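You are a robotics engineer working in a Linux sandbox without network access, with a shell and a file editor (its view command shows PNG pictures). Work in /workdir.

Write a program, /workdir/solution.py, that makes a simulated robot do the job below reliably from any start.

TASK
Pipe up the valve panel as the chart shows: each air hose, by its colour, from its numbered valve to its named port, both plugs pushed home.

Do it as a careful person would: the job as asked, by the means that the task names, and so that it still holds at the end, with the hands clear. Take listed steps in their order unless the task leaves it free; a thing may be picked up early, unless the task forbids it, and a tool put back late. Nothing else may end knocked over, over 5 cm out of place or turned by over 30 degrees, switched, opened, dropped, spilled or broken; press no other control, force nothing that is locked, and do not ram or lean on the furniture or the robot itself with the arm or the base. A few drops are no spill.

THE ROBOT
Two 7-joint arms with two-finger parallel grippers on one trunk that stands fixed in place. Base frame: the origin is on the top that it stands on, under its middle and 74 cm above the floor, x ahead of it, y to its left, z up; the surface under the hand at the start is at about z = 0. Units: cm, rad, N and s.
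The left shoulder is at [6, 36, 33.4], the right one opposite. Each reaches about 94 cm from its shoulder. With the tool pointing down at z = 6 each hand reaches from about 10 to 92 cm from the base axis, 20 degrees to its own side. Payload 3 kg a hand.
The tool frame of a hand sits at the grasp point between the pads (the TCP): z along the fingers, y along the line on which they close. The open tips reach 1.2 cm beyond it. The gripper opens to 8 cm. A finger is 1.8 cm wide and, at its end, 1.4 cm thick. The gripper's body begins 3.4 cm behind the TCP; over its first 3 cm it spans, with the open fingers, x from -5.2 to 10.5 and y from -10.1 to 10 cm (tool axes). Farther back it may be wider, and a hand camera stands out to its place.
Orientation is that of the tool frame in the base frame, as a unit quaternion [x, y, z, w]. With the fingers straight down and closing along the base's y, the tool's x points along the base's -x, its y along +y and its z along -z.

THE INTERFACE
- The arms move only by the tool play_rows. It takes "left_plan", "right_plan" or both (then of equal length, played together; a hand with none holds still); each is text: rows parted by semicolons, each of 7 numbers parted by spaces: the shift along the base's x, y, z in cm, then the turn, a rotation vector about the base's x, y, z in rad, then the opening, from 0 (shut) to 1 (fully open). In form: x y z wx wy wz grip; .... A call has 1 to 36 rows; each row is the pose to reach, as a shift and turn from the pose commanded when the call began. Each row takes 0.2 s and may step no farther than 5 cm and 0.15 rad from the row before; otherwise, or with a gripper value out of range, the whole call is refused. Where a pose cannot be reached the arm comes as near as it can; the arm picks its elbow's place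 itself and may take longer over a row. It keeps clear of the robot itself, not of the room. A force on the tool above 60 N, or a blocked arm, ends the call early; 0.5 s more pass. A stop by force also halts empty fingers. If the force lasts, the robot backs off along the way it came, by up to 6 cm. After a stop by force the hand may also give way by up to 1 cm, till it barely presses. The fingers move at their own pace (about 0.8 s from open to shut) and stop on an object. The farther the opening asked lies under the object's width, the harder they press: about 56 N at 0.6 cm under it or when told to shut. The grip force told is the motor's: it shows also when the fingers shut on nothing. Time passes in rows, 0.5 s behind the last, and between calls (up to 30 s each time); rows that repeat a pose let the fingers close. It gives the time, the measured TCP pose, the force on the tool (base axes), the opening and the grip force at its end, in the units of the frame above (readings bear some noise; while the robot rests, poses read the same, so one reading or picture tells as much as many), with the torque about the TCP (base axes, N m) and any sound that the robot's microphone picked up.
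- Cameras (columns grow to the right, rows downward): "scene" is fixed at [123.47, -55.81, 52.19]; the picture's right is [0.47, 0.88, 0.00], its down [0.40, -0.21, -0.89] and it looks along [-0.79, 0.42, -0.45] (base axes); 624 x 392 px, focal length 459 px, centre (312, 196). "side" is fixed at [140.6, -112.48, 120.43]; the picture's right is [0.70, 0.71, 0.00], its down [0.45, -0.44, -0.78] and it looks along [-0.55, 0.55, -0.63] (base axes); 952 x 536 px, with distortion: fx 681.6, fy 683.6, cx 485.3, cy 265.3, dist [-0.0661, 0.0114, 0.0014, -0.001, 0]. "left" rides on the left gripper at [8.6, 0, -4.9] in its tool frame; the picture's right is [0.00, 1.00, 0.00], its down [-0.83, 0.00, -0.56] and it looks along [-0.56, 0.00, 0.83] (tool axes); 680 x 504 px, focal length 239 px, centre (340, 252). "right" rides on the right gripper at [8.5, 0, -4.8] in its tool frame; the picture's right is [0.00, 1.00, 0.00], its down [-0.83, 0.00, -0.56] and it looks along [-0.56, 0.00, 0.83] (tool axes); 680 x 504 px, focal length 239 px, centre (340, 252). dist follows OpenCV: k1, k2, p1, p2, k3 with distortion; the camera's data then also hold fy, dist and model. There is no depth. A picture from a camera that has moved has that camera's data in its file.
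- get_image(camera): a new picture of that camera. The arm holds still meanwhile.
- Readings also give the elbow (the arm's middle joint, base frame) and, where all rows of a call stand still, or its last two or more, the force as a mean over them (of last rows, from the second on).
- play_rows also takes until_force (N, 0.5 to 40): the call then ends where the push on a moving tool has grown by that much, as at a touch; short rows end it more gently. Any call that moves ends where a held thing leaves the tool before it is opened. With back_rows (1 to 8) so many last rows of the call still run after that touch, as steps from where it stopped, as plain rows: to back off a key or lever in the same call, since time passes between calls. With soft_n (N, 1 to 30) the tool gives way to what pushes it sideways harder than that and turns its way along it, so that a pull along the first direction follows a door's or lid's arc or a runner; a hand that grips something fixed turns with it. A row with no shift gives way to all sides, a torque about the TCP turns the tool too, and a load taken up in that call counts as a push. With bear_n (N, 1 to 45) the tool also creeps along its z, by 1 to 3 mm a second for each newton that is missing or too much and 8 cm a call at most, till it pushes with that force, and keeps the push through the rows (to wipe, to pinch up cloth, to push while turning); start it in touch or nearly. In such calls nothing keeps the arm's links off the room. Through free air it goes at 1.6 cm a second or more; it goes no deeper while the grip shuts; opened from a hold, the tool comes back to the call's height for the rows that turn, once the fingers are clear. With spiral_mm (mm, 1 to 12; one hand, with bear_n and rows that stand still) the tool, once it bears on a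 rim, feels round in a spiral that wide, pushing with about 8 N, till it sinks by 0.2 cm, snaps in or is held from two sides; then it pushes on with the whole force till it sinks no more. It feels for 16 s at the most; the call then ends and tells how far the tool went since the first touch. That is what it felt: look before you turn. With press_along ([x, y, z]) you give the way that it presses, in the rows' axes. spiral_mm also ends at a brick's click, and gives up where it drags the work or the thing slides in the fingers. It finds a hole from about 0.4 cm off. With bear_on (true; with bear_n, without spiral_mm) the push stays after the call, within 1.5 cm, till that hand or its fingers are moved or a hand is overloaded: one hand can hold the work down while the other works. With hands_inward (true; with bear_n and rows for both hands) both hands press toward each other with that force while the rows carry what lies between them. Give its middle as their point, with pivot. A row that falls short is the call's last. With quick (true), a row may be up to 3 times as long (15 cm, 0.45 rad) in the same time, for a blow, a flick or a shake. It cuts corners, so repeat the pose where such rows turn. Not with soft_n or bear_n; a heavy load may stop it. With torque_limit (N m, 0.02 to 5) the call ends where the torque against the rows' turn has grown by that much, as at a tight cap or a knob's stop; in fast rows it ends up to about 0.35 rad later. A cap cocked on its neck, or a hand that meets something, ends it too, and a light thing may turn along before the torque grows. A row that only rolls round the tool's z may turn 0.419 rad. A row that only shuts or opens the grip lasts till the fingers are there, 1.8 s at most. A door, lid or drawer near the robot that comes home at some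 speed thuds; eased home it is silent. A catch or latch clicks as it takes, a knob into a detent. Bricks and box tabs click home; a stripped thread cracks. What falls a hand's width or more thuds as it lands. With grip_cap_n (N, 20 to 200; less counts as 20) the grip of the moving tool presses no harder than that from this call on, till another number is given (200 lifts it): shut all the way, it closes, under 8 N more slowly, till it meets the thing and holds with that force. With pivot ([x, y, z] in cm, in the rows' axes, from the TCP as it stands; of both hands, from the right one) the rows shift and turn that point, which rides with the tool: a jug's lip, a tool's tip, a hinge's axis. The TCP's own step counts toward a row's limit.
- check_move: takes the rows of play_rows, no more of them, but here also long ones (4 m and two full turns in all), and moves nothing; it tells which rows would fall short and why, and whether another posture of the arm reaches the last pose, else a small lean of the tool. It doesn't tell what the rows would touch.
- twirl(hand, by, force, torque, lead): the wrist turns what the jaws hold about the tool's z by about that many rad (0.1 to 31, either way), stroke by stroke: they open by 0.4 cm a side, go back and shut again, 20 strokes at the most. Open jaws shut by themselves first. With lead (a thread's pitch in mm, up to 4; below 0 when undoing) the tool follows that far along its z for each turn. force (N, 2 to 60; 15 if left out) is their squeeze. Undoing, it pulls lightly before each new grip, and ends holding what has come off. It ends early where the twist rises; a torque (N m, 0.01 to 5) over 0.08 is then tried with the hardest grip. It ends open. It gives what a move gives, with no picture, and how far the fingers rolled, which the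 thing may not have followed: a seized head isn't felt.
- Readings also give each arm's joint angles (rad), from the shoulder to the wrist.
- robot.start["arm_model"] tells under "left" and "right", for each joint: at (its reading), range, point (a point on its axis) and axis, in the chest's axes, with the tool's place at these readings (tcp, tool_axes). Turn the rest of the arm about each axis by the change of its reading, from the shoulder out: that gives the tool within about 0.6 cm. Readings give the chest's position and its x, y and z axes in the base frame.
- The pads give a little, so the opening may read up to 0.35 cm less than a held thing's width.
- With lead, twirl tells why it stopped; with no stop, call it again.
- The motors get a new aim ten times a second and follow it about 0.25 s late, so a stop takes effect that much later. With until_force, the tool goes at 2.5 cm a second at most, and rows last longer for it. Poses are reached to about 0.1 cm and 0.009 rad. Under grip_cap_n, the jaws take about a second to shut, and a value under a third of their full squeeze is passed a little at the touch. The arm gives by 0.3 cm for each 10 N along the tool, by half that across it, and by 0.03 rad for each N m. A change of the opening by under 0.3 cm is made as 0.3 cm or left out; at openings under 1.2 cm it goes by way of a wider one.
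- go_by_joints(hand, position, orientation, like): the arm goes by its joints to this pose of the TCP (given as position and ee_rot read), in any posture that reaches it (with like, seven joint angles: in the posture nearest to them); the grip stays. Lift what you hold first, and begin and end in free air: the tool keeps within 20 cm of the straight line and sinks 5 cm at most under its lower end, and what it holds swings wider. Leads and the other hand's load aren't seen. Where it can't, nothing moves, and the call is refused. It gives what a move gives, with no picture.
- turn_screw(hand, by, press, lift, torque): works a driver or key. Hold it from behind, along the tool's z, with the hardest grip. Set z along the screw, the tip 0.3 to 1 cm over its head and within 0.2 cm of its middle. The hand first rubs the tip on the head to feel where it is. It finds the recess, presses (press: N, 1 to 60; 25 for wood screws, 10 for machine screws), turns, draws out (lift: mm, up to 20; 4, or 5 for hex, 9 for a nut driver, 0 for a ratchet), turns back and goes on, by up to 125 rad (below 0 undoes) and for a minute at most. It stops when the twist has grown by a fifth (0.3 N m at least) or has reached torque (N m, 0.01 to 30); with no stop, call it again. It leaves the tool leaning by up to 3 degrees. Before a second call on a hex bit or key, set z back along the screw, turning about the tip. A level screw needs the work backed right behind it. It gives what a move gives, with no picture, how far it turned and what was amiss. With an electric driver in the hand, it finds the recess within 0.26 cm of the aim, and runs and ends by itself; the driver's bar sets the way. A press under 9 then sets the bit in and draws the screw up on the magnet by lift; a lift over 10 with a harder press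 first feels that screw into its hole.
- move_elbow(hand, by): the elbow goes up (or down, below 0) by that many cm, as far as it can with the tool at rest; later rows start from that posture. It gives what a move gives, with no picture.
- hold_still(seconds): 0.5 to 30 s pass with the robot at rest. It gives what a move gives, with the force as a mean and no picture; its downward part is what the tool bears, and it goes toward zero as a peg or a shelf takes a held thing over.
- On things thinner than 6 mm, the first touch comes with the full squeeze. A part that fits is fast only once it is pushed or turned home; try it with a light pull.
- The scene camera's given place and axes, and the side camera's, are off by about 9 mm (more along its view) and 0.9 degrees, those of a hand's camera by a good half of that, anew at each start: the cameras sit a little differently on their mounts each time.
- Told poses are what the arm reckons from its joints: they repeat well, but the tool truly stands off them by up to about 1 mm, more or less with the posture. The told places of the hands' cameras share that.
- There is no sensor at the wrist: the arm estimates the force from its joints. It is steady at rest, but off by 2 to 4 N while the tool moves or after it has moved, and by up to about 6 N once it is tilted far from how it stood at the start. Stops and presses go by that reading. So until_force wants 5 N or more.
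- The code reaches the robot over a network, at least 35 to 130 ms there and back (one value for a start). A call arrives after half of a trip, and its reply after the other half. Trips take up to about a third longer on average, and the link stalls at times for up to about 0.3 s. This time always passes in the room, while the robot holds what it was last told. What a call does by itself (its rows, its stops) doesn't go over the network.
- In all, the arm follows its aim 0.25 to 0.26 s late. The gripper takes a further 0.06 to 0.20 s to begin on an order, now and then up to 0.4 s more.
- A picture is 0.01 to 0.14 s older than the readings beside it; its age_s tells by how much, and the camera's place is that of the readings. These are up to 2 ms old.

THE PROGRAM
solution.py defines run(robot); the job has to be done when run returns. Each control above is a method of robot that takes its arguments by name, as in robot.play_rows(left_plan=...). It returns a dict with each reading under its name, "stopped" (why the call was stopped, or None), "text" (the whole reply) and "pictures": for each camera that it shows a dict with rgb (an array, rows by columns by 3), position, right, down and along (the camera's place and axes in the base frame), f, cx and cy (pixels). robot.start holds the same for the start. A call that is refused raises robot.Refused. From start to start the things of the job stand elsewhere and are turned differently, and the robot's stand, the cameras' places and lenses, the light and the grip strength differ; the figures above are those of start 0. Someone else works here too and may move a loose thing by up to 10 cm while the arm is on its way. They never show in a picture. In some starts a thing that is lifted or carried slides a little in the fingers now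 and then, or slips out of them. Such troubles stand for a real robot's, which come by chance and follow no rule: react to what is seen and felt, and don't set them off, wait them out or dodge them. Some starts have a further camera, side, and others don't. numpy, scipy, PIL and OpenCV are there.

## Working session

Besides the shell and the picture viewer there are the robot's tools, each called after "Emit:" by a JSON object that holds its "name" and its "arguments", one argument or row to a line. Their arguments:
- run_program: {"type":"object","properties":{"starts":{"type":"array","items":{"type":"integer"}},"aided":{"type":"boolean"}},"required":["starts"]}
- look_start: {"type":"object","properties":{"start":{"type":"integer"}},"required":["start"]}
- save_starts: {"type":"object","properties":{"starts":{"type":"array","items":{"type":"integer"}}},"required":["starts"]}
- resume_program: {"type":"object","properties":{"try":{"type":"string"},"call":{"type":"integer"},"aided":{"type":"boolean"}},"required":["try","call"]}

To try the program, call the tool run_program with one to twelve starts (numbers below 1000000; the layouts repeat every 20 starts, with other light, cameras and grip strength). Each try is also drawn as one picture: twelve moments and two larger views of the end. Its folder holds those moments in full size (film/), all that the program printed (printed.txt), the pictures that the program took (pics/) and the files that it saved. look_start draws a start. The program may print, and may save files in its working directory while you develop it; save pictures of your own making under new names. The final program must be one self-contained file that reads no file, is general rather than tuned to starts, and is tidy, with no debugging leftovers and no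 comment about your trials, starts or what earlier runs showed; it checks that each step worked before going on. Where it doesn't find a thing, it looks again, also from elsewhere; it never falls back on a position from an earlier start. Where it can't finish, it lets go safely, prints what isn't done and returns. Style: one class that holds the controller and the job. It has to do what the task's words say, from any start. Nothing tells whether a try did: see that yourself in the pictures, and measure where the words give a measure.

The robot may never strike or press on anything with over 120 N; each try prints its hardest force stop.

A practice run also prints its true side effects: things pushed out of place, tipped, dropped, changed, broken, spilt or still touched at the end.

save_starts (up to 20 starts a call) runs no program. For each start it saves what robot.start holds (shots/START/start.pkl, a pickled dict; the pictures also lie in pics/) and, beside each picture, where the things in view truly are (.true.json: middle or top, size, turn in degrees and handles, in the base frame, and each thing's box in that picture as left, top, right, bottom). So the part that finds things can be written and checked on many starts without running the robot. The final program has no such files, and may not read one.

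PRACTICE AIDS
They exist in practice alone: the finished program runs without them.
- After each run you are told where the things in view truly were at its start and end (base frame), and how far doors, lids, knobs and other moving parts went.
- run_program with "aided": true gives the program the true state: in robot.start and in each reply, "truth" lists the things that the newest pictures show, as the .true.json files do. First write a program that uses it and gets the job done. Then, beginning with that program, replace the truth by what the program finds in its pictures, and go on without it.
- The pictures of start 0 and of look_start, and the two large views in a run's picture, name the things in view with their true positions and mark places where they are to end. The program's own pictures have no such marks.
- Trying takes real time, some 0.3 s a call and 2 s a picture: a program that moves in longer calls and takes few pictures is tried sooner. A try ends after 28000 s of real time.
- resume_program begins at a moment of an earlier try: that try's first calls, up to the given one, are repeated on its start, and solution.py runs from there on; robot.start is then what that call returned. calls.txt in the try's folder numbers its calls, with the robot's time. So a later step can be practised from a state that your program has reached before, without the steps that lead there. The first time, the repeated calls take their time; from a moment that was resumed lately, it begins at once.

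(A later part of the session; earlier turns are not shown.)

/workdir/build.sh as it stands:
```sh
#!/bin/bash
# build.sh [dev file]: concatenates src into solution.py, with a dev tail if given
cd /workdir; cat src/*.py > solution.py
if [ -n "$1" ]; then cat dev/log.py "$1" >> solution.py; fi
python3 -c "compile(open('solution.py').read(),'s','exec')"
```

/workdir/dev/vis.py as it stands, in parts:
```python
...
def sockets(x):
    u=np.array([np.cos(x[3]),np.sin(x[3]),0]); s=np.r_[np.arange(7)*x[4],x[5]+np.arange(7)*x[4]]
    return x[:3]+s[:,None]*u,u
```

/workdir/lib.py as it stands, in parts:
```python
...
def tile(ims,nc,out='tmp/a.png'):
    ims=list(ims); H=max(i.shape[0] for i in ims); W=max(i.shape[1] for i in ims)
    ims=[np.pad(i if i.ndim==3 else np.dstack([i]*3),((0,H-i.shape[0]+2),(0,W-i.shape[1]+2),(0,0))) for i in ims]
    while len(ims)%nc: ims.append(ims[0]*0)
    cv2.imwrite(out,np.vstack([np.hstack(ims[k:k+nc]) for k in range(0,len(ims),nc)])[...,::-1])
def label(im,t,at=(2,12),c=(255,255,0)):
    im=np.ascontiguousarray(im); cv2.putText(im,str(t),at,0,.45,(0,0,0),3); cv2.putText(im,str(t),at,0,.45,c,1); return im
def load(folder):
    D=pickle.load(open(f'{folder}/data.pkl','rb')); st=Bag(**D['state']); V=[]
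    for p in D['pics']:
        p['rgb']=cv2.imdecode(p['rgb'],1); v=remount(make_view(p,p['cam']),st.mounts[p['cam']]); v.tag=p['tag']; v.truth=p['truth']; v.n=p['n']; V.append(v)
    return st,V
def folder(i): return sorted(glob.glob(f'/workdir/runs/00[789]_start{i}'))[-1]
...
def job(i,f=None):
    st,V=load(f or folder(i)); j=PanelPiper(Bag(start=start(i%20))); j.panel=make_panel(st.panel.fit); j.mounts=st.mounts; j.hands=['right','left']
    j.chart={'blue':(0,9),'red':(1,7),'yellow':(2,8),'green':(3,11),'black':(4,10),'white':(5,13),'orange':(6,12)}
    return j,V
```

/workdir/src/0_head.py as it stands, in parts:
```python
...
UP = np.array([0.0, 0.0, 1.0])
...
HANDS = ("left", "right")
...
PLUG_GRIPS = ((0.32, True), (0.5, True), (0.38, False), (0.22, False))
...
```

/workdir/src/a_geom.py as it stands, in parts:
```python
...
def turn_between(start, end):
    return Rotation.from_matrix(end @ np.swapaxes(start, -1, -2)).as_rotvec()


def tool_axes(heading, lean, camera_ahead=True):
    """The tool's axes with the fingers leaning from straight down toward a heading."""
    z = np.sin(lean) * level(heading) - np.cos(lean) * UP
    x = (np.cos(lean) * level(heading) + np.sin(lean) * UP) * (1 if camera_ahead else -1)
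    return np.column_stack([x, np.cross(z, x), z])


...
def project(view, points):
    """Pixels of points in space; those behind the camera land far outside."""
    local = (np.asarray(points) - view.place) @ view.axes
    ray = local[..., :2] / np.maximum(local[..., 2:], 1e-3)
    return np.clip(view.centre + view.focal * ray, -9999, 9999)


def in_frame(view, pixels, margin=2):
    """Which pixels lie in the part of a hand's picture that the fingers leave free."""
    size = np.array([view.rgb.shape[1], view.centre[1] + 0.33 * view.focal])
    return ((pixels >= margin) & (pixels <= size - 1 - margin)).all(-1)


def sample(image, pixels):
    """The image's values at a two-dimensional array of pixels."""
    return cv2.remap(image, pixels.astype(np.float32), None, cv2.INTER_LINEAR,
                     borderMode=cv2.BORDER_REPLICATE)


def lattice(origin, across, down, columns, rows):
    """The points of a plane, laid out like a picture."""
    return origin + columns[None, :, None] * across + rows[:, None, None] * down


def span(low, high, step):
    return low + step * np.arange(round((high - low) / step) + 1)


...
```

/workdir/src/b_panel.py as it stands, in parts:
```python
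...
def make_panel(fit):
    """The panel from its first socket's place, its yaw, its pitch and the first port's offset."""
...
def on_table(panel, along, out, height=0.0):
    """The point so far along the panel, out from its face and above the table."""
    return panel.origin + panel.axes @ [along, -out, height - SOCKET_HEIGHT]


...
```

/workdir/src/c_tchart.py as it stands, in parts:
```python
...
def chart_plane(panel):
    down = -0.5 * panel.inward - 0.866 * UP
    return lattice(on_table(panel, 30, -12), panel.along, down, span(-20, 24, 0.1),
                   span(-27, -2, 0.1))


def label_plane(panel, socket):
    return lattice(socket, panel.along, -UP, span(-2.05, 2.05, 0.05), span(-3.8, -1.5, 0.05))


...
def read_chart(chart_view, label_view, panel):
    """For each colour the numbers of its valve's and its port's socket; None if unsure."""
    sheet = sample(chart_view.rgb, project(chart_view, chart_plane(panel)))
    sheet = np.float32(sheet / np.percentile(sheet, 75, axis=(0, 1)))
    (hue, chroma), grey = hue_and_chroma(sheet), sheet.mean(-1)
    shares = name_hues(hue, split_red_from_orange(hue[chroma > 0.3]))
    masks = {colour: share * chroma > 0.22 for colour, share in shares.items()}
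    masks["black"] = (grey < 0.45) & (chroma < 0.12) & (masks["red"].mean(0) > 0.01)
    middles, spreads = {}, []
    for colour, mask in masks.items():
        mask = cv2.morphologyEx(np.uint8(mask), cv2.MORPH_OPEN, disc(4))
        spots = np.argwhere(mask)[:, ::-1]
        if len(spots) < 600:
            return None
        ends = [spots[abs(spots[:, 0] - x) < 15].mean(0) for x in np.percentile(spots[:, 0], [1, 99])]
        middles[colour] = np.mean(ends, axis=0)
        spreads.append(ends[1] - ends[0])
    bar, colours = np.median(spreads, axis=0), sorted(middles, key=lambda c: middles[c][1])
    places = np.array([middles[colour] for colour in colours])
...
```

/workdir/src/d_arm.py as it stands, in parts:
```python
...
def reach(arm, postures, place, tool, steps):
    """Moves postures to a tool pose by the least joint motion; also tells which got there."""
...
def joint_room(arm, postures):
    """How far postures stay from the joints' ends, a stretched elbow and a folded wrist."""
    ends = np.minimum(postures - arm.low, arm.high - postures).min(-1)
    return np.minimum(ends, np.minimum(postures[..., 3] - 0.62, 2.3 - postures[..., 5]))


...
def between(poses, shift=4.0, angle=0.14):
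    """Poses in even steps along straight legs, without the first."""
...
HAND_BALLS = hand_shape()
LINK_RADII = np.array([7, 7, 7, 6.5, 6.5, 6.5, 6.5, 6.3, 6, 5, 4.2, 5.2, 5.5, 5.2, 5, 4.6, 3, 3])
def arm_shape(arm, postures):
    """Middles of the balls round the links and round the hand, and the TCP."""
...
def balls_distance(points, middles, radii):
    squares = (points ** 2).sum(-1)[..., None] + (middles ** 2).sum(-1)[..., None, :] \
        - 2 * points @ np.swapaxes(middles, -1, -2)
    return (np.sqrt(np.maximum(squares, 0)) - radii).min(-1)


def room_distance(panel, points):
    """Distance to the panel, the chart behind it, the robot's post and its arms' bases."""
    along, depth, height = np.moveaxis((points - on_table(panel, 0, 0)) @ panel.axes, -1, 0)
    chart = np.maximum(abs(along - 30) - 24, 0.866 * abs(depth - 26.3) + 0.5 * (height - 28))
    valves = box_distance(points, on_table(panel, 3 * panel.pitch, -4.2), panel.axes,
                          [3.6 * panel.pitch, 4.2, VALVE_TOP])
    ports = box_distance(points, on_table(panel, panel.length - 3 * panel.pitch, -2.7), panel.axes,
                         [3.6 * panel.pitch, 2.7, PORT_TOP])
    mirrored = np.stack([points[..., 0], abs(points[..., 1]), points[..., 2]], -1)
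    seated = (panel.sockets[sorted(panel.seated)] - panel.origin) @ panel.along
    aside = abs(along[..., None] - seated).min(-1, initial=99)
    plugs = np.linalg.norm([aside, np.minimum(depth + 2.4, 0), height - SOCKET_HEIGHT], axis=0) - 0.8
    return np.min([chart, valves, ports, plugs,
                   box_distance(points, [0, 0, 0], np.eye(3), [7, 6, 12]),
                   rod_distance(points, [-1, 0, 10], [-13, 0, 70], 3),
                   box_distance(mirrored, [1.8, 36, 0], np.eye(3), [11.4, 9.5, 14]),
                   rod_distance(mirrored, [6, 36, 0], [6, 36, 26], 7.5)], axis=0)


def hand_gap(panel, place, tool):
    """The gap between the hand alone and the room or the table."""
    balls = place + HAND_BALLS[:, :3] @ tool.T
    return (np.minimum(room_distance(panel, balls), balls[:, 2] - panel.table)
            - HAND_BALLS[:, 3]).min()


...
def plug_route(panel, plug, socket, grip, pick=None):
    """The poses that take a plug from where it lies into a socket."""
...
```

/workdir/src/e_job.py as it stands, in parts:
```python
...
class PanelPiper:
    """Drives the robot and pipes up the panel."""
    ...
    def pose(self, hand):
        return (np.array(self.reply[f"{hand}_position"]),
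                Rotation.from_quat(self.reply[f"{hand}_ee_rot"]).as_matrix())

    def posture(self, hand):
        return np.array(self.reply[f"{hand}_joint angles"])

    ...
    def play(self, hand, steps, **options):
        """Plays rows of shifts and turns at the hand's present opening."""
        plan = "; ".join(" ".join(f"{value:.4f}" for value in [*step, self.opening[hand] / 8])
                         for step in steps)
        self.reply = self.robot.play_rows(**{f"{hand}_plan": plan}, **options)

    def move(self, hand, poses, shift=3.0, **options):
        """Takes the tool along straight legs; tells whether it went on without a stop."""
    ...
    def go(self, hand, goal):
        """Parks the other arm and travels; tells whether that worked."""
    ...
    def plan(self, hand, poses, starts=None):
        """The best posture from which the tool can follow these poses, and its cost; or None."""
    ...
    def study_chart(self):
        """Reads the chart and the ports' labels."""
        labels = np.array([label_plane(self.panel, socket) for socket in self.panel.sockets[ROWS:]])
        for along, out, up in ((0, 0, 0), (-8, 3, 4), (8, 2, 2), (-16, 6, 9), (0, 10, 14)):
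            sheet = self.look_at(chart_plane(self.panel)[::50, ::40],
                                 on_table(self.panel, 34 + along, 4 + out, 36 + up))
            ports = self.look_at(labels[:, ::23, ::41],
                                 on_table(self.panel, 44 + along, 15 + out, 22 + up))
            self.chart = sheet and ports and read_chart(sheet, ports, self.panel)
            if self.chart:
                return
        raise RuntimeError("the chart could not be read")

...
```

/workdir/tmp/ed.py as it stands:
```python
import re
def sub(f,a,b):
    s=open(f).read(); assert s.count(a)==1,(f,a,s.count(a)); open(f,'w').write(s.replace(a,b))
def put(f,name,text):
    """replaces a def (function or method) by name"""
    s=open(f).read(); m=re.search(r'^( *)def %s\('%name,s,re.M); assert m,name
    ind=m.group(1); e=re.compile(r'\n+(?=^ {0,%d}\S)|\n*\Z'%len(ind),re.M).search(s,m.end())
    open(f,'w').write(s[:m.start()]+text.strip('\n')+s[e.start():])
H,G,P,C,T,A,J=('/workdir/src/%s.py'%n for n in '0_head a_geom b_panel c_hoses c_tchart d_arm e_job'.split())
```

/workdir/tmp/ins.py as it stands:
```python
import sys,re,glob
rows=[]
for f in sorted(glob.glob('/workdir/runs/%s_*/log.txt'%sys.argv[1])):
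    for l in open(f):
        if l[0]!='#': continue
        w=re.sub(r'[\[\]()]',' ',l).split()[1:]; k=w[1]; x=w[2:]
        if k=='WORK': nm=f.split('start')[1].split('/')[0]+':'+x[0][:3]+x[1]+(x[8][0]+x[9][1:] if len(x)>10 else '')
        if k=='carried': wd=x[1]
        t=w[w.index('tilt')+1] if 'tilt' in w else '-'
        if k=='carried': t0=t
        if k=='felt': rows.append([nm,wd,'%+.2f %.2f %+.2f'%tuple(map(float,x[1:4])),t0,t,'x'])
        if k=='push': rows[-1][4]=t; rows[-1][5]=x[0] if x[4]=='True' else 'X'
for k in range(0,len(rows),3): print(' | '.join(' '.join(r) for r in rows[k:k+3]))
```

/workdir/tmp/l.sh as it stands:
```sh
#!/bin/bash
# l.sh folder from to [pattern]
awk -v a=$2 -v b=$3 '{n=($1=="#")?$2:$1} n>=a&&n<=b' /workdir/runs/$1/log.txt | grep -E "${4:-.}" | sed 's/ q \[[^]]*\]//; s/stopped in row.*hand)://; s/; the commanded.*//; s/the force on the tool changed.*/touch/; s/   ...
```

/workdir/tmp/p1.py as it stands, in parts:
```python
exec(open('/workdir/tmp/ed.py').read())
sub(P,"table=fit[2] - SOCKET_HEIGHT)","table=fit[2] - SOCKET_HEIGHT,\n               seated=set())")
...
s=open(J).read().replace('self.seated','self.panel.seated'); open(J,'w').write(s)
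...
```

```bash
cd /workdir
grep -h 'stereo.*tilt' runs/011*/log.txt | tr -d '()' | awk '{printf "%s %s|%s %s %s|%.2f   ",$4,$5,$8,$9,$10,$6-($12-90)/57.3; if(NR%4==0)print ""}'; echo
cat > tmp/t6.py <<'E'
exec(open('lib.py').read())
ims=[]
for i in (0,5,4):
    j,V=job(i,f'runs/011_start{i}'); P=j.panel; V=[v for v in V if 'chart' in v.tag]; print(i,len(V),P.fit,load(folder(i))[0].panel.fit)
    ims+=[sample(V[0].rgb,project(V[0],chart_plane(P))),np.hstack([sample(V[1].rgb,project(V[1],label_plane(P,s))) for s in P.sockets[7:]])]
tile(ims,2)
E
python3 tmp/t6.py
```

```text
0.01 -0.01|0.11 0.04 -0.02|-0.04   0.01 0.01|0.05 0.11 0.00|-0.02   0.01 -0.06|-0.02 -0.06 -0.07|-0.05   0.05 -0.24|-0.02 -0.01 -0.35|-0.12   
0.05 -0.02|0.13 -0.08 -0.03|-0.10   0.01 -0.21|-0.00 -0.08 -0.22|-0.05   0.08 -0.09|-0.08 0.01 -0.22|-0.08   0.02 -0.06|-0.07 -0.01 -0.10|-0.03   
0.02 -0.02|0.11 0.07 -0.05|-0.04   0.09 -0.34|-0.00 0.01 -0.47|-0.07   0.08 0.07|0.07 -0.05 0.03|0.04   0.03 -0.10|-0.07 0.02 -0.03|-0.01   
0.02 -0.19|0.05 0.04 -0.12|-0.04   0.04 -0.13|0.03 -0.13 -0.07|-0.06   0.02 -0.16|0.02 -0.06 -0.09|-0.04   0.01 -0.05|-0.04 -0.01 0.01|-0.04   
0.01 -0.12|-0.13 0.01 -0.01|0.00   0.02 -0.36|0.01 -0.08 -0.25|-0.01   0.04 -0.17|-0.01 0.01 -0.06|-0.06   0.06 -0.02|0.01 -0.10 -0.11|-0.01   
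0.02 -0.30|0.02 -0.04 -0.19|-0.10   0.02 -0.14|0.01 -0.06 -0.03|-0.07   0.14 0.20|0.10 -0.07 0.31|0.02   0.14 -0.09|0.03 -0.11 0.02|-0.04   
0.08 -0.25|0.04 -0.06 -0.14|0.05   0.03 -0.04|-0.00 -0.04 -0.12|0.01   0.01 -0.07|-0.01 0.09 -0.05|-0.05   0.04 -0.32|-0.02 -0.01 -0.30|-0.10   
0.17 -0.01|0.37 0.05 -0.09|0.08   0.01 -0.23|-0.04 -0.07 -0.21|-0.05   0.02 -0.01|0.02 -0.00 0.01|-0.04   0.02 -0.11|-0.04 -0.06 -0.09|-0.05   
0.01 -0.04|0.03 0.08 -0.02|-0.05   0.02 -0.17|-0.02 -0.00 -0.15|-0.03   0.01 -0.16|-0.03 -0.01 -0.14|-0.04   0.05 -0.45|0.02 -0.02 -0.43|-0.09   
0.04 -0.19|-0.00 0.06 -0.17|-0.02   0.24 1.17|0.01 0.20 -0.01|-0.04   0.08 -0.07|0.10 -0.08 -0.05|-0.03   0.01 -0.09|-0.04 -0.06 -0.07|-0.02   
0.07 -0.00|0.01 0.01 0.02|0.03   0.01 -0.02|-0.09 0.03 -0.00|-0.05   0.01 -0.23|-0.01 0.01 -0.20|-0.05   0.01 -0.18|-0.04 -0.01 -0.15|-0.04   
0.07 -0.25|0.18 -0.05 -0.23|-0.02   0.01 0.00|0.07 -0.04 -0.07|-0.02   0.01 -0.10|0.01 0.00 -0.17|-0.04   0.18 -0.14|0.04 -0.15 -0.32|-0.04   
0.01 -0.07|-0.06 0.05 -0.15|-0.04   0.03 0.17|-0.00 -0.05 -0.01|-0.08   
0 10 [24.01   6.925  3.834  6.11   4.203 34.227] [24.032  6.905  3.893  6.109  4.199 34.186]
5 10 [19.721  5.818  3.22   6.051  4.2   34.216] [19.741  5.839  3.219  6.051  4.199 34.211]
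4 10 [ 80.136 -27.238   3.662   2.92    4.195  34.184] [ 80.132 -27.259   3.642   2.92    4.197  34.184]
```

View /workdir/tmp/a.png

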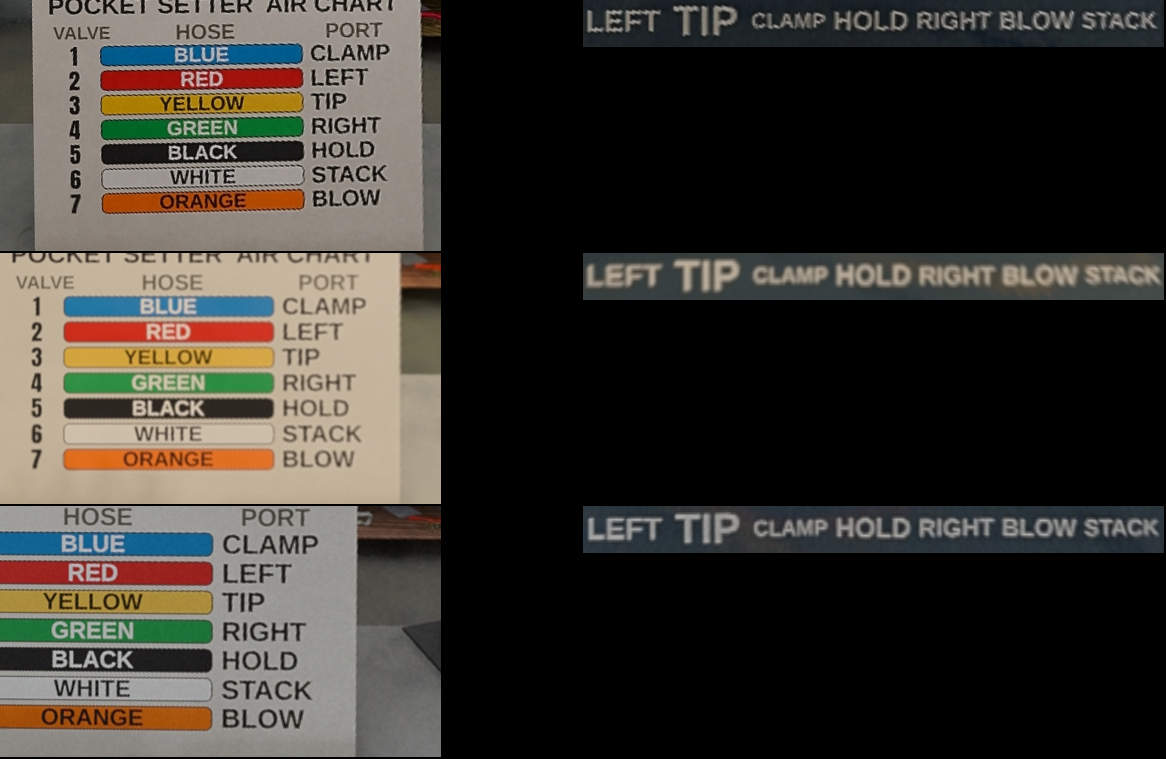

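```bash
cd /workdir && python3 - <<'E'
exec(open('/workdir/tmp/ed.py').read())
sub(T,"span(-20, 24, 0.1),\n                   span(-27, -2, 0.1))","span(-28, 28, 0.1),\n                   span(-27, -1, 0.1))")
sub(T,'''    masks["black"] = (grey < 0.45) & (chroma < 0.12) & (masks["red"].mean(0) > 0.01)
''','''    barred = sum(mask.sum(0) > 3 for mask in masks.values()) >= 4
    masks["black"] = (grey < 0.45) & (chroma < 0.12)
''')
sub(T,"np.uint8(mask), cv2.MORPH_OPEN","np.uint8(mask & barred), cv2.MORPH_OPEN")
sub(J,"chart_plane(self.panel)[::50, ::40]","chart_plane(self.panel)[::50, 80:-79:40]")
sub(J,"on_table(self.panel, 34 + along, 4 + out, 36 + up)","on_table(self.panel, 31 + along, 4 + out, 36 + up)")
E
cat > tmp/t6.py <<'E'
exec(open('lib.py').read())
for f in sys.argv[1:]:
    j,V=job(int(f.split('start')[1]),f); P=j.panel; V=[v for v in V if 'chart' in v.tag]
    print(f[5:],[(lambda c:c and c==j.chart)(read_chart(a,b,P)) for a,b in zip(V[::2],V[1::2])],end=' ')
E
python3 tmp/t6.py runs/011*; python3 - <<'E'
exec(open('/workdir/lib.py').read())
ims=[]
for i in range(20):
    st,V=load(folder(i)); P=st.panel
    pts=lattice(on_table(P,30,-12),P.along,-.5*P.inward-.866*UP,span(-40,40,.25),span(-34,2,.25))
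    v=max(V[:2]+[v for v in V if v.tag.startswith('run')],key=lambda v:in_frame(v,project(v,pts)).mean()-.001*np.linalg.norm(v.place-on_table(P,30,20,42)))
    ims.append(label(sample(v.rgb,project(v,pts)),i))
tile(ims,4)
E
```

```text
011_start0 [True, True, True, True, None] 011_start1 [True, True] 011_start12 [True] 011_start13 [True] 011_start14 [True] 011_start16 [True, True, True, True] 011_start3 [True, True, True] 011_start4 [True, None, True, None, None] 011_start5 [True, True, True, None, None] 011_start8 [True, True] 
```

View /workdir/tmp/a.png

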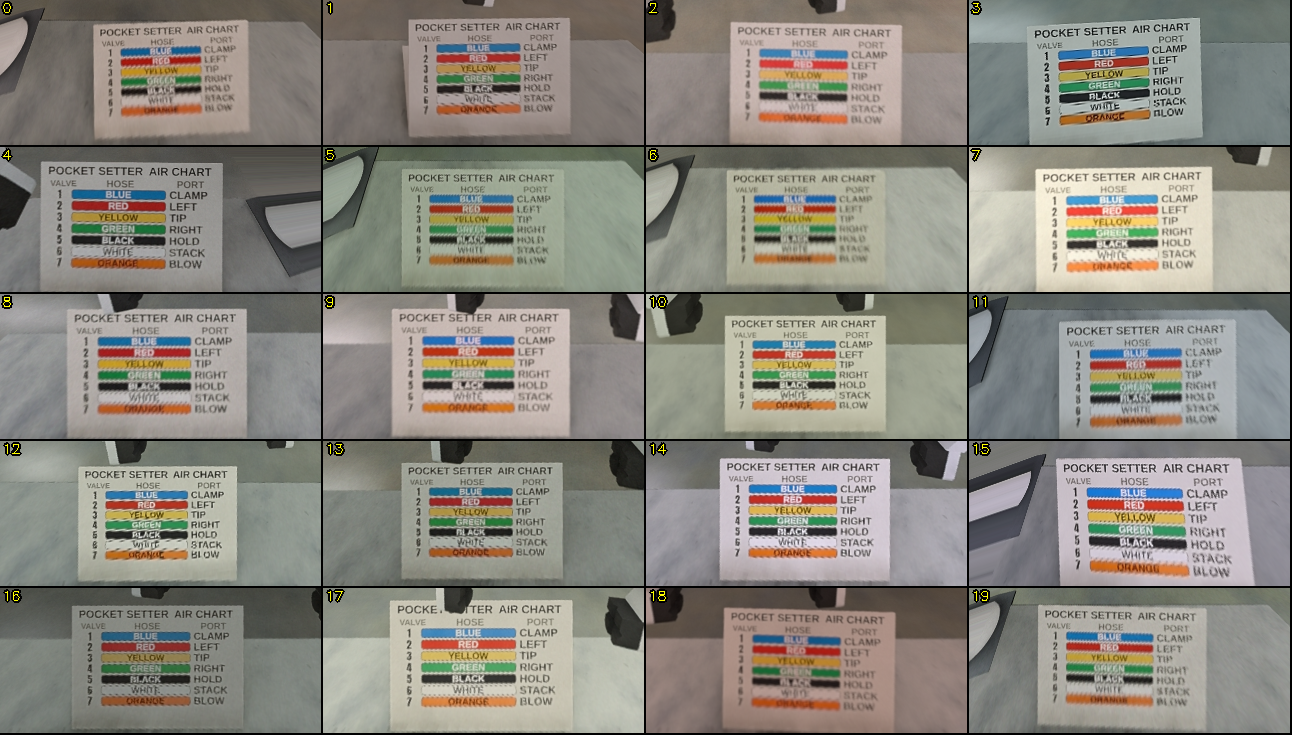

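```bash
cd /workdir && python3 - <<'E'
exec(open('/workdir/tmp/ed.py').read())
sub(T,'''    masks["black"] = (grey < 0.45) & (chroma < 0.12)
''','''    barred = barred & (grey[:, [max(barred.argmax() - 8, 0)]] > 0.65)
    masks["black"] = (grey < 0.45) & (chroma < 0.12)
''')
sub(A,"abs(along - 30) - 24, 0.866 * abs(depth - 26.3) + 0.5 * (height - 28)","abs(along - 30) - 31, 0.866 * abs(depth - 26.3) + 0.5 * (height - 30)")
E
python3 tmp/t6.py runs/011*; cat > tmp/t7.py <<'E'
exec(open('lib.py').read())
for i in map(int,sys.argv[1:]):
    j,V=job(i); P=j.panel; out=[]
    for s in (0,1,3,6,7,10,12,13):
        plug=Bag(place=on_table(P,30,15,.72),heading=P.heading,pitch=0)
        out.append('%d:'%s+'/'.join(''.join(str(k) for k,g in enumerate(PLUG_GRIPS) if j.plan(h,plug_route(P,plug,s,g).poses[5:])) for h in HANDS))
    print('\n',i,P.sockets[[0,13],:2].round(0).ravel(),*out,end='')
E
python3 tmp/t7.py 0 1 2 3 4 5 6 7 8 9 > tmp/o1 & python3 tmp/t7.py 10 11 12 13 14 15 16 17 18 19 >tmp/o2; wait; cat tmp/o1 tmp/o2
```

```text
011_start0 [True, True, True, True, None] 011_start1 [True, True] 011_start12 [True] 011_start13 [True] 011_start14 [True] 011_start16 [True, True, True, True] 011_start3 [True, True, True] 011_start4 [None, None, True, None, None] 011_start5 [True, True, True, None, None] 011_start8 [True, True] 
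 0 [24.  7. 83. -3.] 0:0123/0123 1:0123/0123 3:0123/0123 6:0123/0123 7:0123/0123 10:03/0123 12:/0123 13:/012
 1 [ 40.  26.  46. -34.] 0:123/0123 1:0123/0123 3:0123/0123 6:0123/0123 7:0123/0123 10:0123/0123 12:0123/0123 13:0123/0123
 2 [ 52.  37.  41. -21.] 0:0123/ 1:0123/1 3:0123/0123 6:0123/0123 7:0123/0123 10:0123/0123 12:0123/0123 13:0123/0123
 3 [ 45.  25.  40. -34.] 0:0123/0123 1:0123/0123 3:0123/0123 6:0123/0123 7:0123/0123 10:0123/0123 12:023/123 13:023/
 4 [ 80. -27.  22. -14.] 0:/3 1:/0123 3:/0123 6:0123/0123 7:0123/0123 10:0123/0123 12:0123/0123 13:0123/0123
 5 [20.  6. 78. -8.] 0:0123/0123 1:0123/0123 3:0123/0123 6:0123/0123 7:0123/0123 10:023/0123 12:/0123 13:/0123
 6 [23.  7. 81. -3.] 0:0123/0123 1:0123/0123 3:0123/0123 6:0123/0123 7:0123/0123 10:023/0123 12:/0123 13:/0123
 7 [ 39.  13.  46. -46.] 0:0123/0123 1:0123/0123 3:0123/0123 6:0123/0123 7:0123/0123 10:0123/0123 12:/0123 13:/0123
 8 [ 50.  27.  37. -30.] 0:0123/0123 1:0123/0123 3:0123/0123 6:0123/0123 7:0123/0123 10:0123/0123 12:0123/023 13:03/02
 9 [ 41.  23.  51. -36.] 0:0123/0123 1:0123/0123 3:0123/0123 6:0123/0123 7:0123/0123 10:0123/0123 12:0123/0123 13:/0123
 10 [ 51.  46.  43. -13.] 0:0123/ 1:0123/ 3:0123/0123 6:0123/0123 7:0123/0123 10:0123/0123 12:0123/0123 13:0123/0123
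 11 [23.  6. 81. -8.] 0:0123/0123 1:0123/0123 3:0123/0123 6:0123/0123 7:0123/0123 10:3/0123 12:/0123 13:/0123
 12 [ 46.  24.  40. -35.] 0:0123/0123 1:0123/0123 3:0123/0123 6:0123/0123 7:0123/0123 10:0123/0123 12:023/123 13:023/
 13 [ 42.  20.  50. -39.] 0:0123/0123 1:0123/0123 3:0123/0123 6:0123/0123 7:0123/0123 10:0123/0123 12:/0123 13:/0123
 14 [ 41.  13.  51. -45.] 0:0123/0123 1:0123/0123 3:0123/0123 6:0123/0123 7:0123/0123 10:0123/0123 12:/0123 13:/0123
 15 [22.  7. 84. -3.] 0:0123/0123 1:0123/0123 3:0123/0123 6:0123/0123 7:0123/0123 10:/0123 12:/0123 13:/1
 16 [ 41.  24.  50. -34.] 0:0123/0123 1:0123/0123 3:0123/0123 6:0123/0123 7:0123/0123 10:0123/0123 12:0123/0123 13:1/0123
 17 [ 40.  17.  52. -41.] 0:0123/0123 1:0123/0123 3:0123/0123 6:0123/0123 7:0123/0123 10:0123/0123 12:/0123 13:/0123
 18 [ 50.  38.  43. -21.] 0:0123/ 1:0123/0123 3:0123/0123 6:0123/0123 7:0123/0123 10:0123/0123 12:0123/0123 13:0123/0123
 19 [23.  6. 81. -6.] 0:0123/0123 1:0123/0123 3:0123/0123 6:0123/0123 7:0123/0123 10:03/0123 12:/0123 13:/0123
```

```bash
cd /workdir && tmp/l.sh 011_start3 433 447 | cut -c1-120; tmp/l.sh 011_start13 124 136 | cut -c1-120; cat > dev/e7.py <<'E'
CAP=1e9
def run(robot):
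    j=PanelPiper(robot); j.panel=make_panel(np.array([70,26,4,-1.57,4.2,34.2]))
    odd=lambda r:[l for l in r['text'].split('\n') if not l.startswith(('left_','right_','chest','t:'))]
    for hand in HANDS:
        place, tool = j.pose(hand); j.move(hand, [(np.r_[place[:2], 52], tool)], 4.0)
    j.panel=make_panel(np.array([40,26,3.2,-1.47,4.2,34.2])); j.hands=['right','left']
    h='right'; out=[]; rng=np.random.default_rng(1)
    for spot in ((30,12,18),(30,-12,18)):
      for hd in (0,1.5,-1.5,3.0):
        tool=tool_axes(hd,0); pl=j.plan(h,[(np.array(spot,float),tool),(np.array(spot)-[0,0,1.],tool)])
        if not pl or not j.go(h,pl.posture): continue
        for k in range(70):
            aim=np.array([rng.uniform(5,34),np.sign(spot[1])*rng.uniform(5,50),1.5]); T=tool_axes(hd+rng.uniform(-.9,.9),rng.choice([0,.32,-.32,.6,-.6]))
            if hand_gap(j.panel,aim,T)<-1 or hand_gap(j.panel,aim,T)>9: continue
            p,R=j.pose(h); poses=[(aim+9*UP,T),(aim,T)]
            r=robot.check_move(right_plan='; '.join(' '.join('%.3f'%v for v in [*(a-p),*turn_between(R,t),.3]) for a,t in poses))
            out.append((j.posture(h),j.posture('left'),j.pose(h),poses,r['text']))
    pickle.dump(out,open('check.pkl','wb'))
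    tool=tool_axes(1.5,0); pl=j.plan(h,[(np.array([30,12,18.]),tool),(np.array([30,12,17.]),tool)]); j.go(h,pl.posture)
    j.move(h,[(np.array([30,12,45.]),tool)]); j.move(h,[(np.array([85,30,45.]),tool)]); print(j.pose(h)[0],j.reply['stopped'],odd(j.reply))
    j.play(h,[[-2,0,0,0,0,0]]); print(j.pose(h)[0],odd(j.reply))
E
./build.sh dev/e7.py
```

```text
433 887.9 go_b r [41.61, -40.88, 19.74] F [1.0, 0.3, 0.2] w 2.38 dq 0.03 
434 go_by_joints right REFUSED it found no way there; nothing moved [ 0.75 -0.96 -1.62 2.87 -1.43 0.97 -1.36]
435 go_by_joints right REFUSED it found no way there; nothing moved [ 0.81 -0.92 -1.55 2.84 -1.32 0.99 -1.18]
436 889.6 go_b r [36.65, -48.84, 13.1] F [-0.3, 0.0, 1.1] w 2.38 dq 0.01 
437 892.2 play r [33.35, -50.39, 9.67] F [0.5, 0.3, 0.5] w 2.38 
438 893.6 go_b r [41.27, -57.49, 15.52] F [0.1, 0.3, 1.0] w 2.38 dq 0.03 
439 go_by_joints right REFUSED it found no way there; nothing moved [ 0.75 -0.96 -1.62 2.87 -1.43 0.97 -1.36]
440 go_by_joints right REFUSED it found no way there; nothing moved [ 0.76 -0.91 -1.61 2.85 -1.4 0.92 -1.38]
441 894.8 go_b r [35.35, -52.63, 11.0] F [0.1, -0.3, 0.8] w 2.38 dq 0.05 
442 897.3 play r [33.37, -50.43, 9.7] F [0.3, 0.1, 0.7] w 2.38 
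443 899.5 go_b r [37.42, -64.93, 16.83] F [-0.5, -0.5, 1.0] w 2.38 dq 0.02 
444 go_by_joints right REFUSED it found no way there; nothing moved [ 0.75 -0.96 -1.62 2.87 -1.43 0.97 -1.36]
445 go_by_joints right REFUSED it found no way there; nothing moved [ 0.72 -0.91 -1.61 2.84 -1.39 0.91 -1.37]
446 900.7 go_b r [34.72, -54.34, 11.31] F [-1.1, 0.4, 1.3] w 2.38 dq 0.04 
447 903.9 play r [33.38, -50.55, 9.66] F [-0.5, 0.5, -0.1] w 2.38 
124 203.8 go_b r [40.85, -41.55, 33.23] F [1.3, -0.2, 0.6] w 2.35 dq 0.03 
125 205.9 go_b r [35.97, -53.81, 16.86] F [1.9, 1.6, 2.0] w 2.35 dq 0.05 
126 go_by_joints right REFUSED it found no way there; nothing moved [ 0.74 -0.96 -1.63 2.86 -1.43 0.97 -1.2 ]
127 207.1 go_b r [34.74, -53.02, 13.13] F [0.1, 0.7, 0.6] w 2.35 dq 0.06 
128 209.1 play r [33.36, -51.31, 9.84] F [0.3, 1.1, 1.1] w 2.35 
129 210.7 go_b r [44.88, -55.05, 18.63] F [1.0, -1.6, 1.6] w 2.35 dq 0.03 
130 go_by_joints right REFUSED it found no way there; nothing moved [ 0.74 -0.96 -1.63 2.86 -1.43 0.97 -1.2 ]
131 go_by_joints right REFUSED it found no way there; nothing moved [ 0.75 -0.93 -1.61 2.83 -1.38 0.92 -1.25]
132 212.2 go_b r [36.48, -52.69, 11.85] F [2.5, -0.3, 2.6] w 2.35 dq 0.04 
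133 214.7 play r [33.35, -51.29, 9.76] F [1.8, 0.6, -0.4] w 2.35 
134 216.2 go_b r [47.72, -59.48, 19.81] F [-0.3, 0.4, 0.4] w 2.35 dq 0.02 
135 go_by_joints right REFUSED it found no way there; nothing moved [ 0.74 -0.96 -1.63 2.86 -1.43 0.97 -1.2 ]
136 217.7 go_b r [35.2, -52.69, 10.68] F [1.2, 0.0, 1.1] w 2.35 dq 0.05 
```

Emit:
{"name": "run_program", "arguments": {
  "starts": [1],
  "aided": true
}}

```text
start 1: the program ran to its end; ended at 66 s after 333 calls; force stops 0; side effects: none; picture: runs/012_start1/film.png
truly, at the start (base frame, cm): blue air hose middle [33.5, -12.4, -0.5]; blue hose plug middle [25.5, 18.3, -0.2], turned 130.0 degrees; blue hose plug middle [41.4, -43.1, -0.2], turned -58.0 degrees; red air hose middle [23.8, -12.3, -0.4]; red hose plug middle [10.8, 16.0, -0.2], turned -85.0 degrees; red hose plug middle [33.6, -42.4, -0.2], turned 122.0 degrees; yellow air hose middle [38.9, 2.7, -0.5]; yellow hose plug middle [36.4, 34.3, -0.2], turned -42.0 degrees; yellow hose plug middle [41.4, -28.8, -0.2], turned 180.0 degrees; green air hose middle [23.4, -6.6, -0.2]; green hose plug middle [21.1, 24.1, -0.2], turned -155.0 degrees; green hose plug middle [27.6, -35.6, -0.2], turned -47.0 degrees; black air hose middle [33.5, -5.9, -0.4]; black hose plug middle [31.0, 25.2, -0.2], turned -22.0 degrees; black hose plug middle [38.7, -37.1, -0.2], turned -85.0 degrees; white air hose middle [19.3, -5.6, -0.5]
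truly, at the end (base frame, cm): blue air hose middle [33.5, -12.4, -0.5]; blue hose plug middle [25.5, 18.3, -0.2], turned 130.0 degrees; blue hose plug middle [41.4, -43.1, -0.2], turned -58.0 degrees; red air hose middle [23.8, -12.3, -0.4]; red hose plug middle [10.8, 16.0, -0.2], turned -85.0 degrees; red hose plug middle [33.6, -42.4, -0.2], turned 122.0 degrees; yellow air hose middle [38.9, 2.7, -0.5]; yellow hose plug middle [36.4, 34.3, -0.2], turned -42.0 degrees; yellow hose plug middle [41.4, -28.8, -0.2], turned 180.0 degrees; green air hose middle [23.4, -6.6, -0.2]; green hose plug middle [21.1, 24.1, -0.2], turned -155.0 degrees; green hose plug middle [27.6, -35.6, -0.2], turned -47.0 degrees; black air hose middle [33.5, -5.9, -0.4]; black hose plug middle [31.0, 25.2, -0.2], turned -22.0 degrees; black hose plug middle [38.7, -37.1, -0.2], turned -85.0 degrees; white air hose middle [19.3, -5.6, -0.5]
[53.27 19.63 44.91] None ['right hand out of reach, approached as far as the arm can: row 9 (row 9: joint 7 at its end (1 is at the shoulder); short by 1.5 cm and 0.0 rad)', "right joints allow a turn about the tool's z of: [5.76, 0.0]"]
[51.37 19.59 44.94] ["right joints allow a turn about the tool's z of: [5.585, -0.175]"]
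```

```bash
cd /workdir && grep -E '^(437|128) ' runs/011_start3/log.txt runs/011_start13/log.txt | grep -o 'q \[.*\]' ; cat > tmp/t8.py <<'E'
exec(open('lib.py').read())
import re,collections
D=pickle.load(open('runs/012_start1/check.pkl','rb')); j,V=job(1); P=make_panel(np.array([140,26,3.2,-1.47,4.2,34.2])); arm=j.arms['right']
print(len(D),collections.Counter(re.sub(r'-?[\d.]+','#',d[4])[:230] for d in D).most_common(9))
rows=[]
for q,ql,p0,poses,text in D:
    Q=q[None]; best={}; ok=True; room=9
    for pl,t in between([p0,*poses],4,.14):
        Q,there=reach(arm,Q,pl,t,3); ok&=bool(there[0]); room=min(room,joint_room(arm,Q)[0])
        links,balls,tcp=arm_shape(arm,Q); tl,tb,_=arm_shape(j.arms['left'],ql)
        m=np.concatenate([links[:,4:],balls],1); r=np.r_[LINK_RADII[4:],HAND_BALLS[:,3]]
        g=dict(room=room_distance(P,m)-r,other=balls_distance(m,tl,LINK_RADII)-r,own=np.c_[np.full((1,7),99),balls_distance(m[:,7:],links[:,:5],LINK_RADII[:5])-r[7:]])
        for k,v in g.items(): best[k]=min(best.get(k,(99,0)),(round(float(v.min()),1),int(v.argmin())))
    if ok and room>.03: rows.append((min(best.values())[0],min(best,key=best.get),min(best.values())[1],'SELF' if re.search('itself|own|other arm',text) else 'short' if 'short' in text else '.',poses[1][0][:2].round(0).astype(int).tolist()))
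print(' | '.join('%s %s%d %s %s'%(r[0],r[1][:2],r[2],r[3],r[4] if r[3]!='.' else '') for r in sorted(rows) if -1<r[0]<5 or r[3]!='.' and r[0]>0))
E
python3 tmp/t8.py
```

```text
q [-1.23 -0.88  2.22  2.55  2.15  0.43 -1.1 ]
q [ 0.67 -0.3  -1.41  2.94 -0.9   0.38 -1.66]
q [ 0.67 -0.32 -1.43  2.93 -0.91  0.41 -1.49]
314 [('every row is in reach', 150), ("right hand would fall short: row #, # (row #: the arm would meet the robot's body; short by # cm and # rad; another posture of the arm reaches the last pose)", 71), ('right hand would fall short: row #, # (row #: the arm would meet the other arm; short by # cm and # rad; no clear posture reaches the last pose from here)', 29), ("right hand would fall short: row #, # (row #: the arm would meet the robot's body; short by # cm and # rad; no clear posture reaches the last pose from here; it does with the tool turned by [#, #, #] rad about the base axes)", 24), ('right hand would fall short: row #, # (row #: the arm would meet the other arm; short by # cm and # rad; no clear posture reaches the last pose from here; it does with the tool turned by [#, #, #] rad about the base axes)', 10), ('right hand would fall short: row #, # (row #: the arm would meet the other arm; short by # cm and # rad; another posture of the arm reaches the last pose)', 4), ('right hand would fall short: row # (row #: the arm would meet the other arm; short by # cm and # rad; another posture of the arm reaches the last pose)', 4), ('right hand would fall short: row #, # (row #: joint #, # at its end (# is at the shoulder); short by # cm and # rad; another posture of the arm reaches the last pose)', 4), ('right hand would fall short: row #, # (row #: the arm is stretched; short by # cm and # rad; no clear posture reaches the last pose from here; it does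 with the tool turned by [#, #, #] rad about the base axes)', 3)]
-0.9 ow7 short [21, -38] | -0.9 ow7 short [25, -24] | -0.9 ro66 short [17, 26] | -0.8 ow7 .  | -0.8 ro54 .  | -0.7 ow7 .  | -0.6 ro14 .  | -0.5 ow7 .  | -0.5 ro14 .  | -0.5 ro66 .  | -0.4 ow7 .  | -0.3 ot7 .  | -0.3 ow7 .  | -0.2 ow7 short [29, -38] | -0.2 ro55 .  | -0.1 ow7 short [30, -20] | -0.1 ro55 .  | -0.1 ro66 .  | 0.0 ot7 .  | 0.0 ow7 .  | 0.0 ro13 .  | 0.0 ro13 .  | 0.2 ow7 .  | 0.3 ot7 .  | 0.3 ow7 .  | 0.3 ro12 .  | 0.4 ro13 .  | 0.5 ow7 .  | 0.5 ro12 .  | 0.6 ot9 SELF [24, 30] | 0.6 ow7 .  | 0.6 ow7 .  | 0.6 ow7 .  | 0.6 ow7 short [19, -9] | 0.6 ow7 short [30, -12] | 0.7 ro12 .  | 0.8 ow7 .  | 0.8 ow7 .  | 0.8 ow7 short [28, -9] | 0.8 ro16 .  | 0.8 ro66 .  | 0.9 ot7 .  | 0.9 ow7 .  | 0.9 ro56 .  | 1.0 ot7 .  | 1.1 ot10 SELF [15, 9] | 1.1 ow7 .  | 1.1 ow7 .  | 1.2 ow7 .  | 1.3 ow7 short [31, -9] | 1.3 ro55 .  | 1.4 ow7 .  | 1.5 ot10 SELF [21, 15] | 1.6 ow7 .  | 1.6 ow7 .  | 1.6 ro55 .  | 1.7 ow7 .  | 1.7 ro14 .  | 1.8 ro57 .  | 2.1 ow7 .  | 2.1 ro66 short [20, 30] | 2.2 ow7 .  | 2.3 ro7 .  | 2.3 ro60 .  | 2.4 ro57 .  | 2.6 ow7 .  | 2.7 ot10 .  | 2.7 ow7 .  | 2.8 ow7 .  | 2.8 ow7 .  | 2.8 ow7 .  | 2.8 ro17 .  | 2.8 ro56 .  | 2.9 ot7 .  | 2.9 ow7 .  | 3.2 ot7 .  | 3.2 ow7 .  | 3.2 ro14 .  | 3.3 ot7 .  | 3.3 ot7 .  | 3.5 ro66 .  | 3.6 ow7 .  | 3.9 ow7 .  | 3.9 ro15 .  | 4.0 ot7 .  | 4.0 ow7 .  | 4.2 ot10 .  | 4.2 ow7 .  | 4.3 ow7 .  | 4.4 ow7 .  | 4.4 ow7 .  | 4.5 ow7 .  | 4.6 ro17 .  | 4.9 ow7 . 
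```

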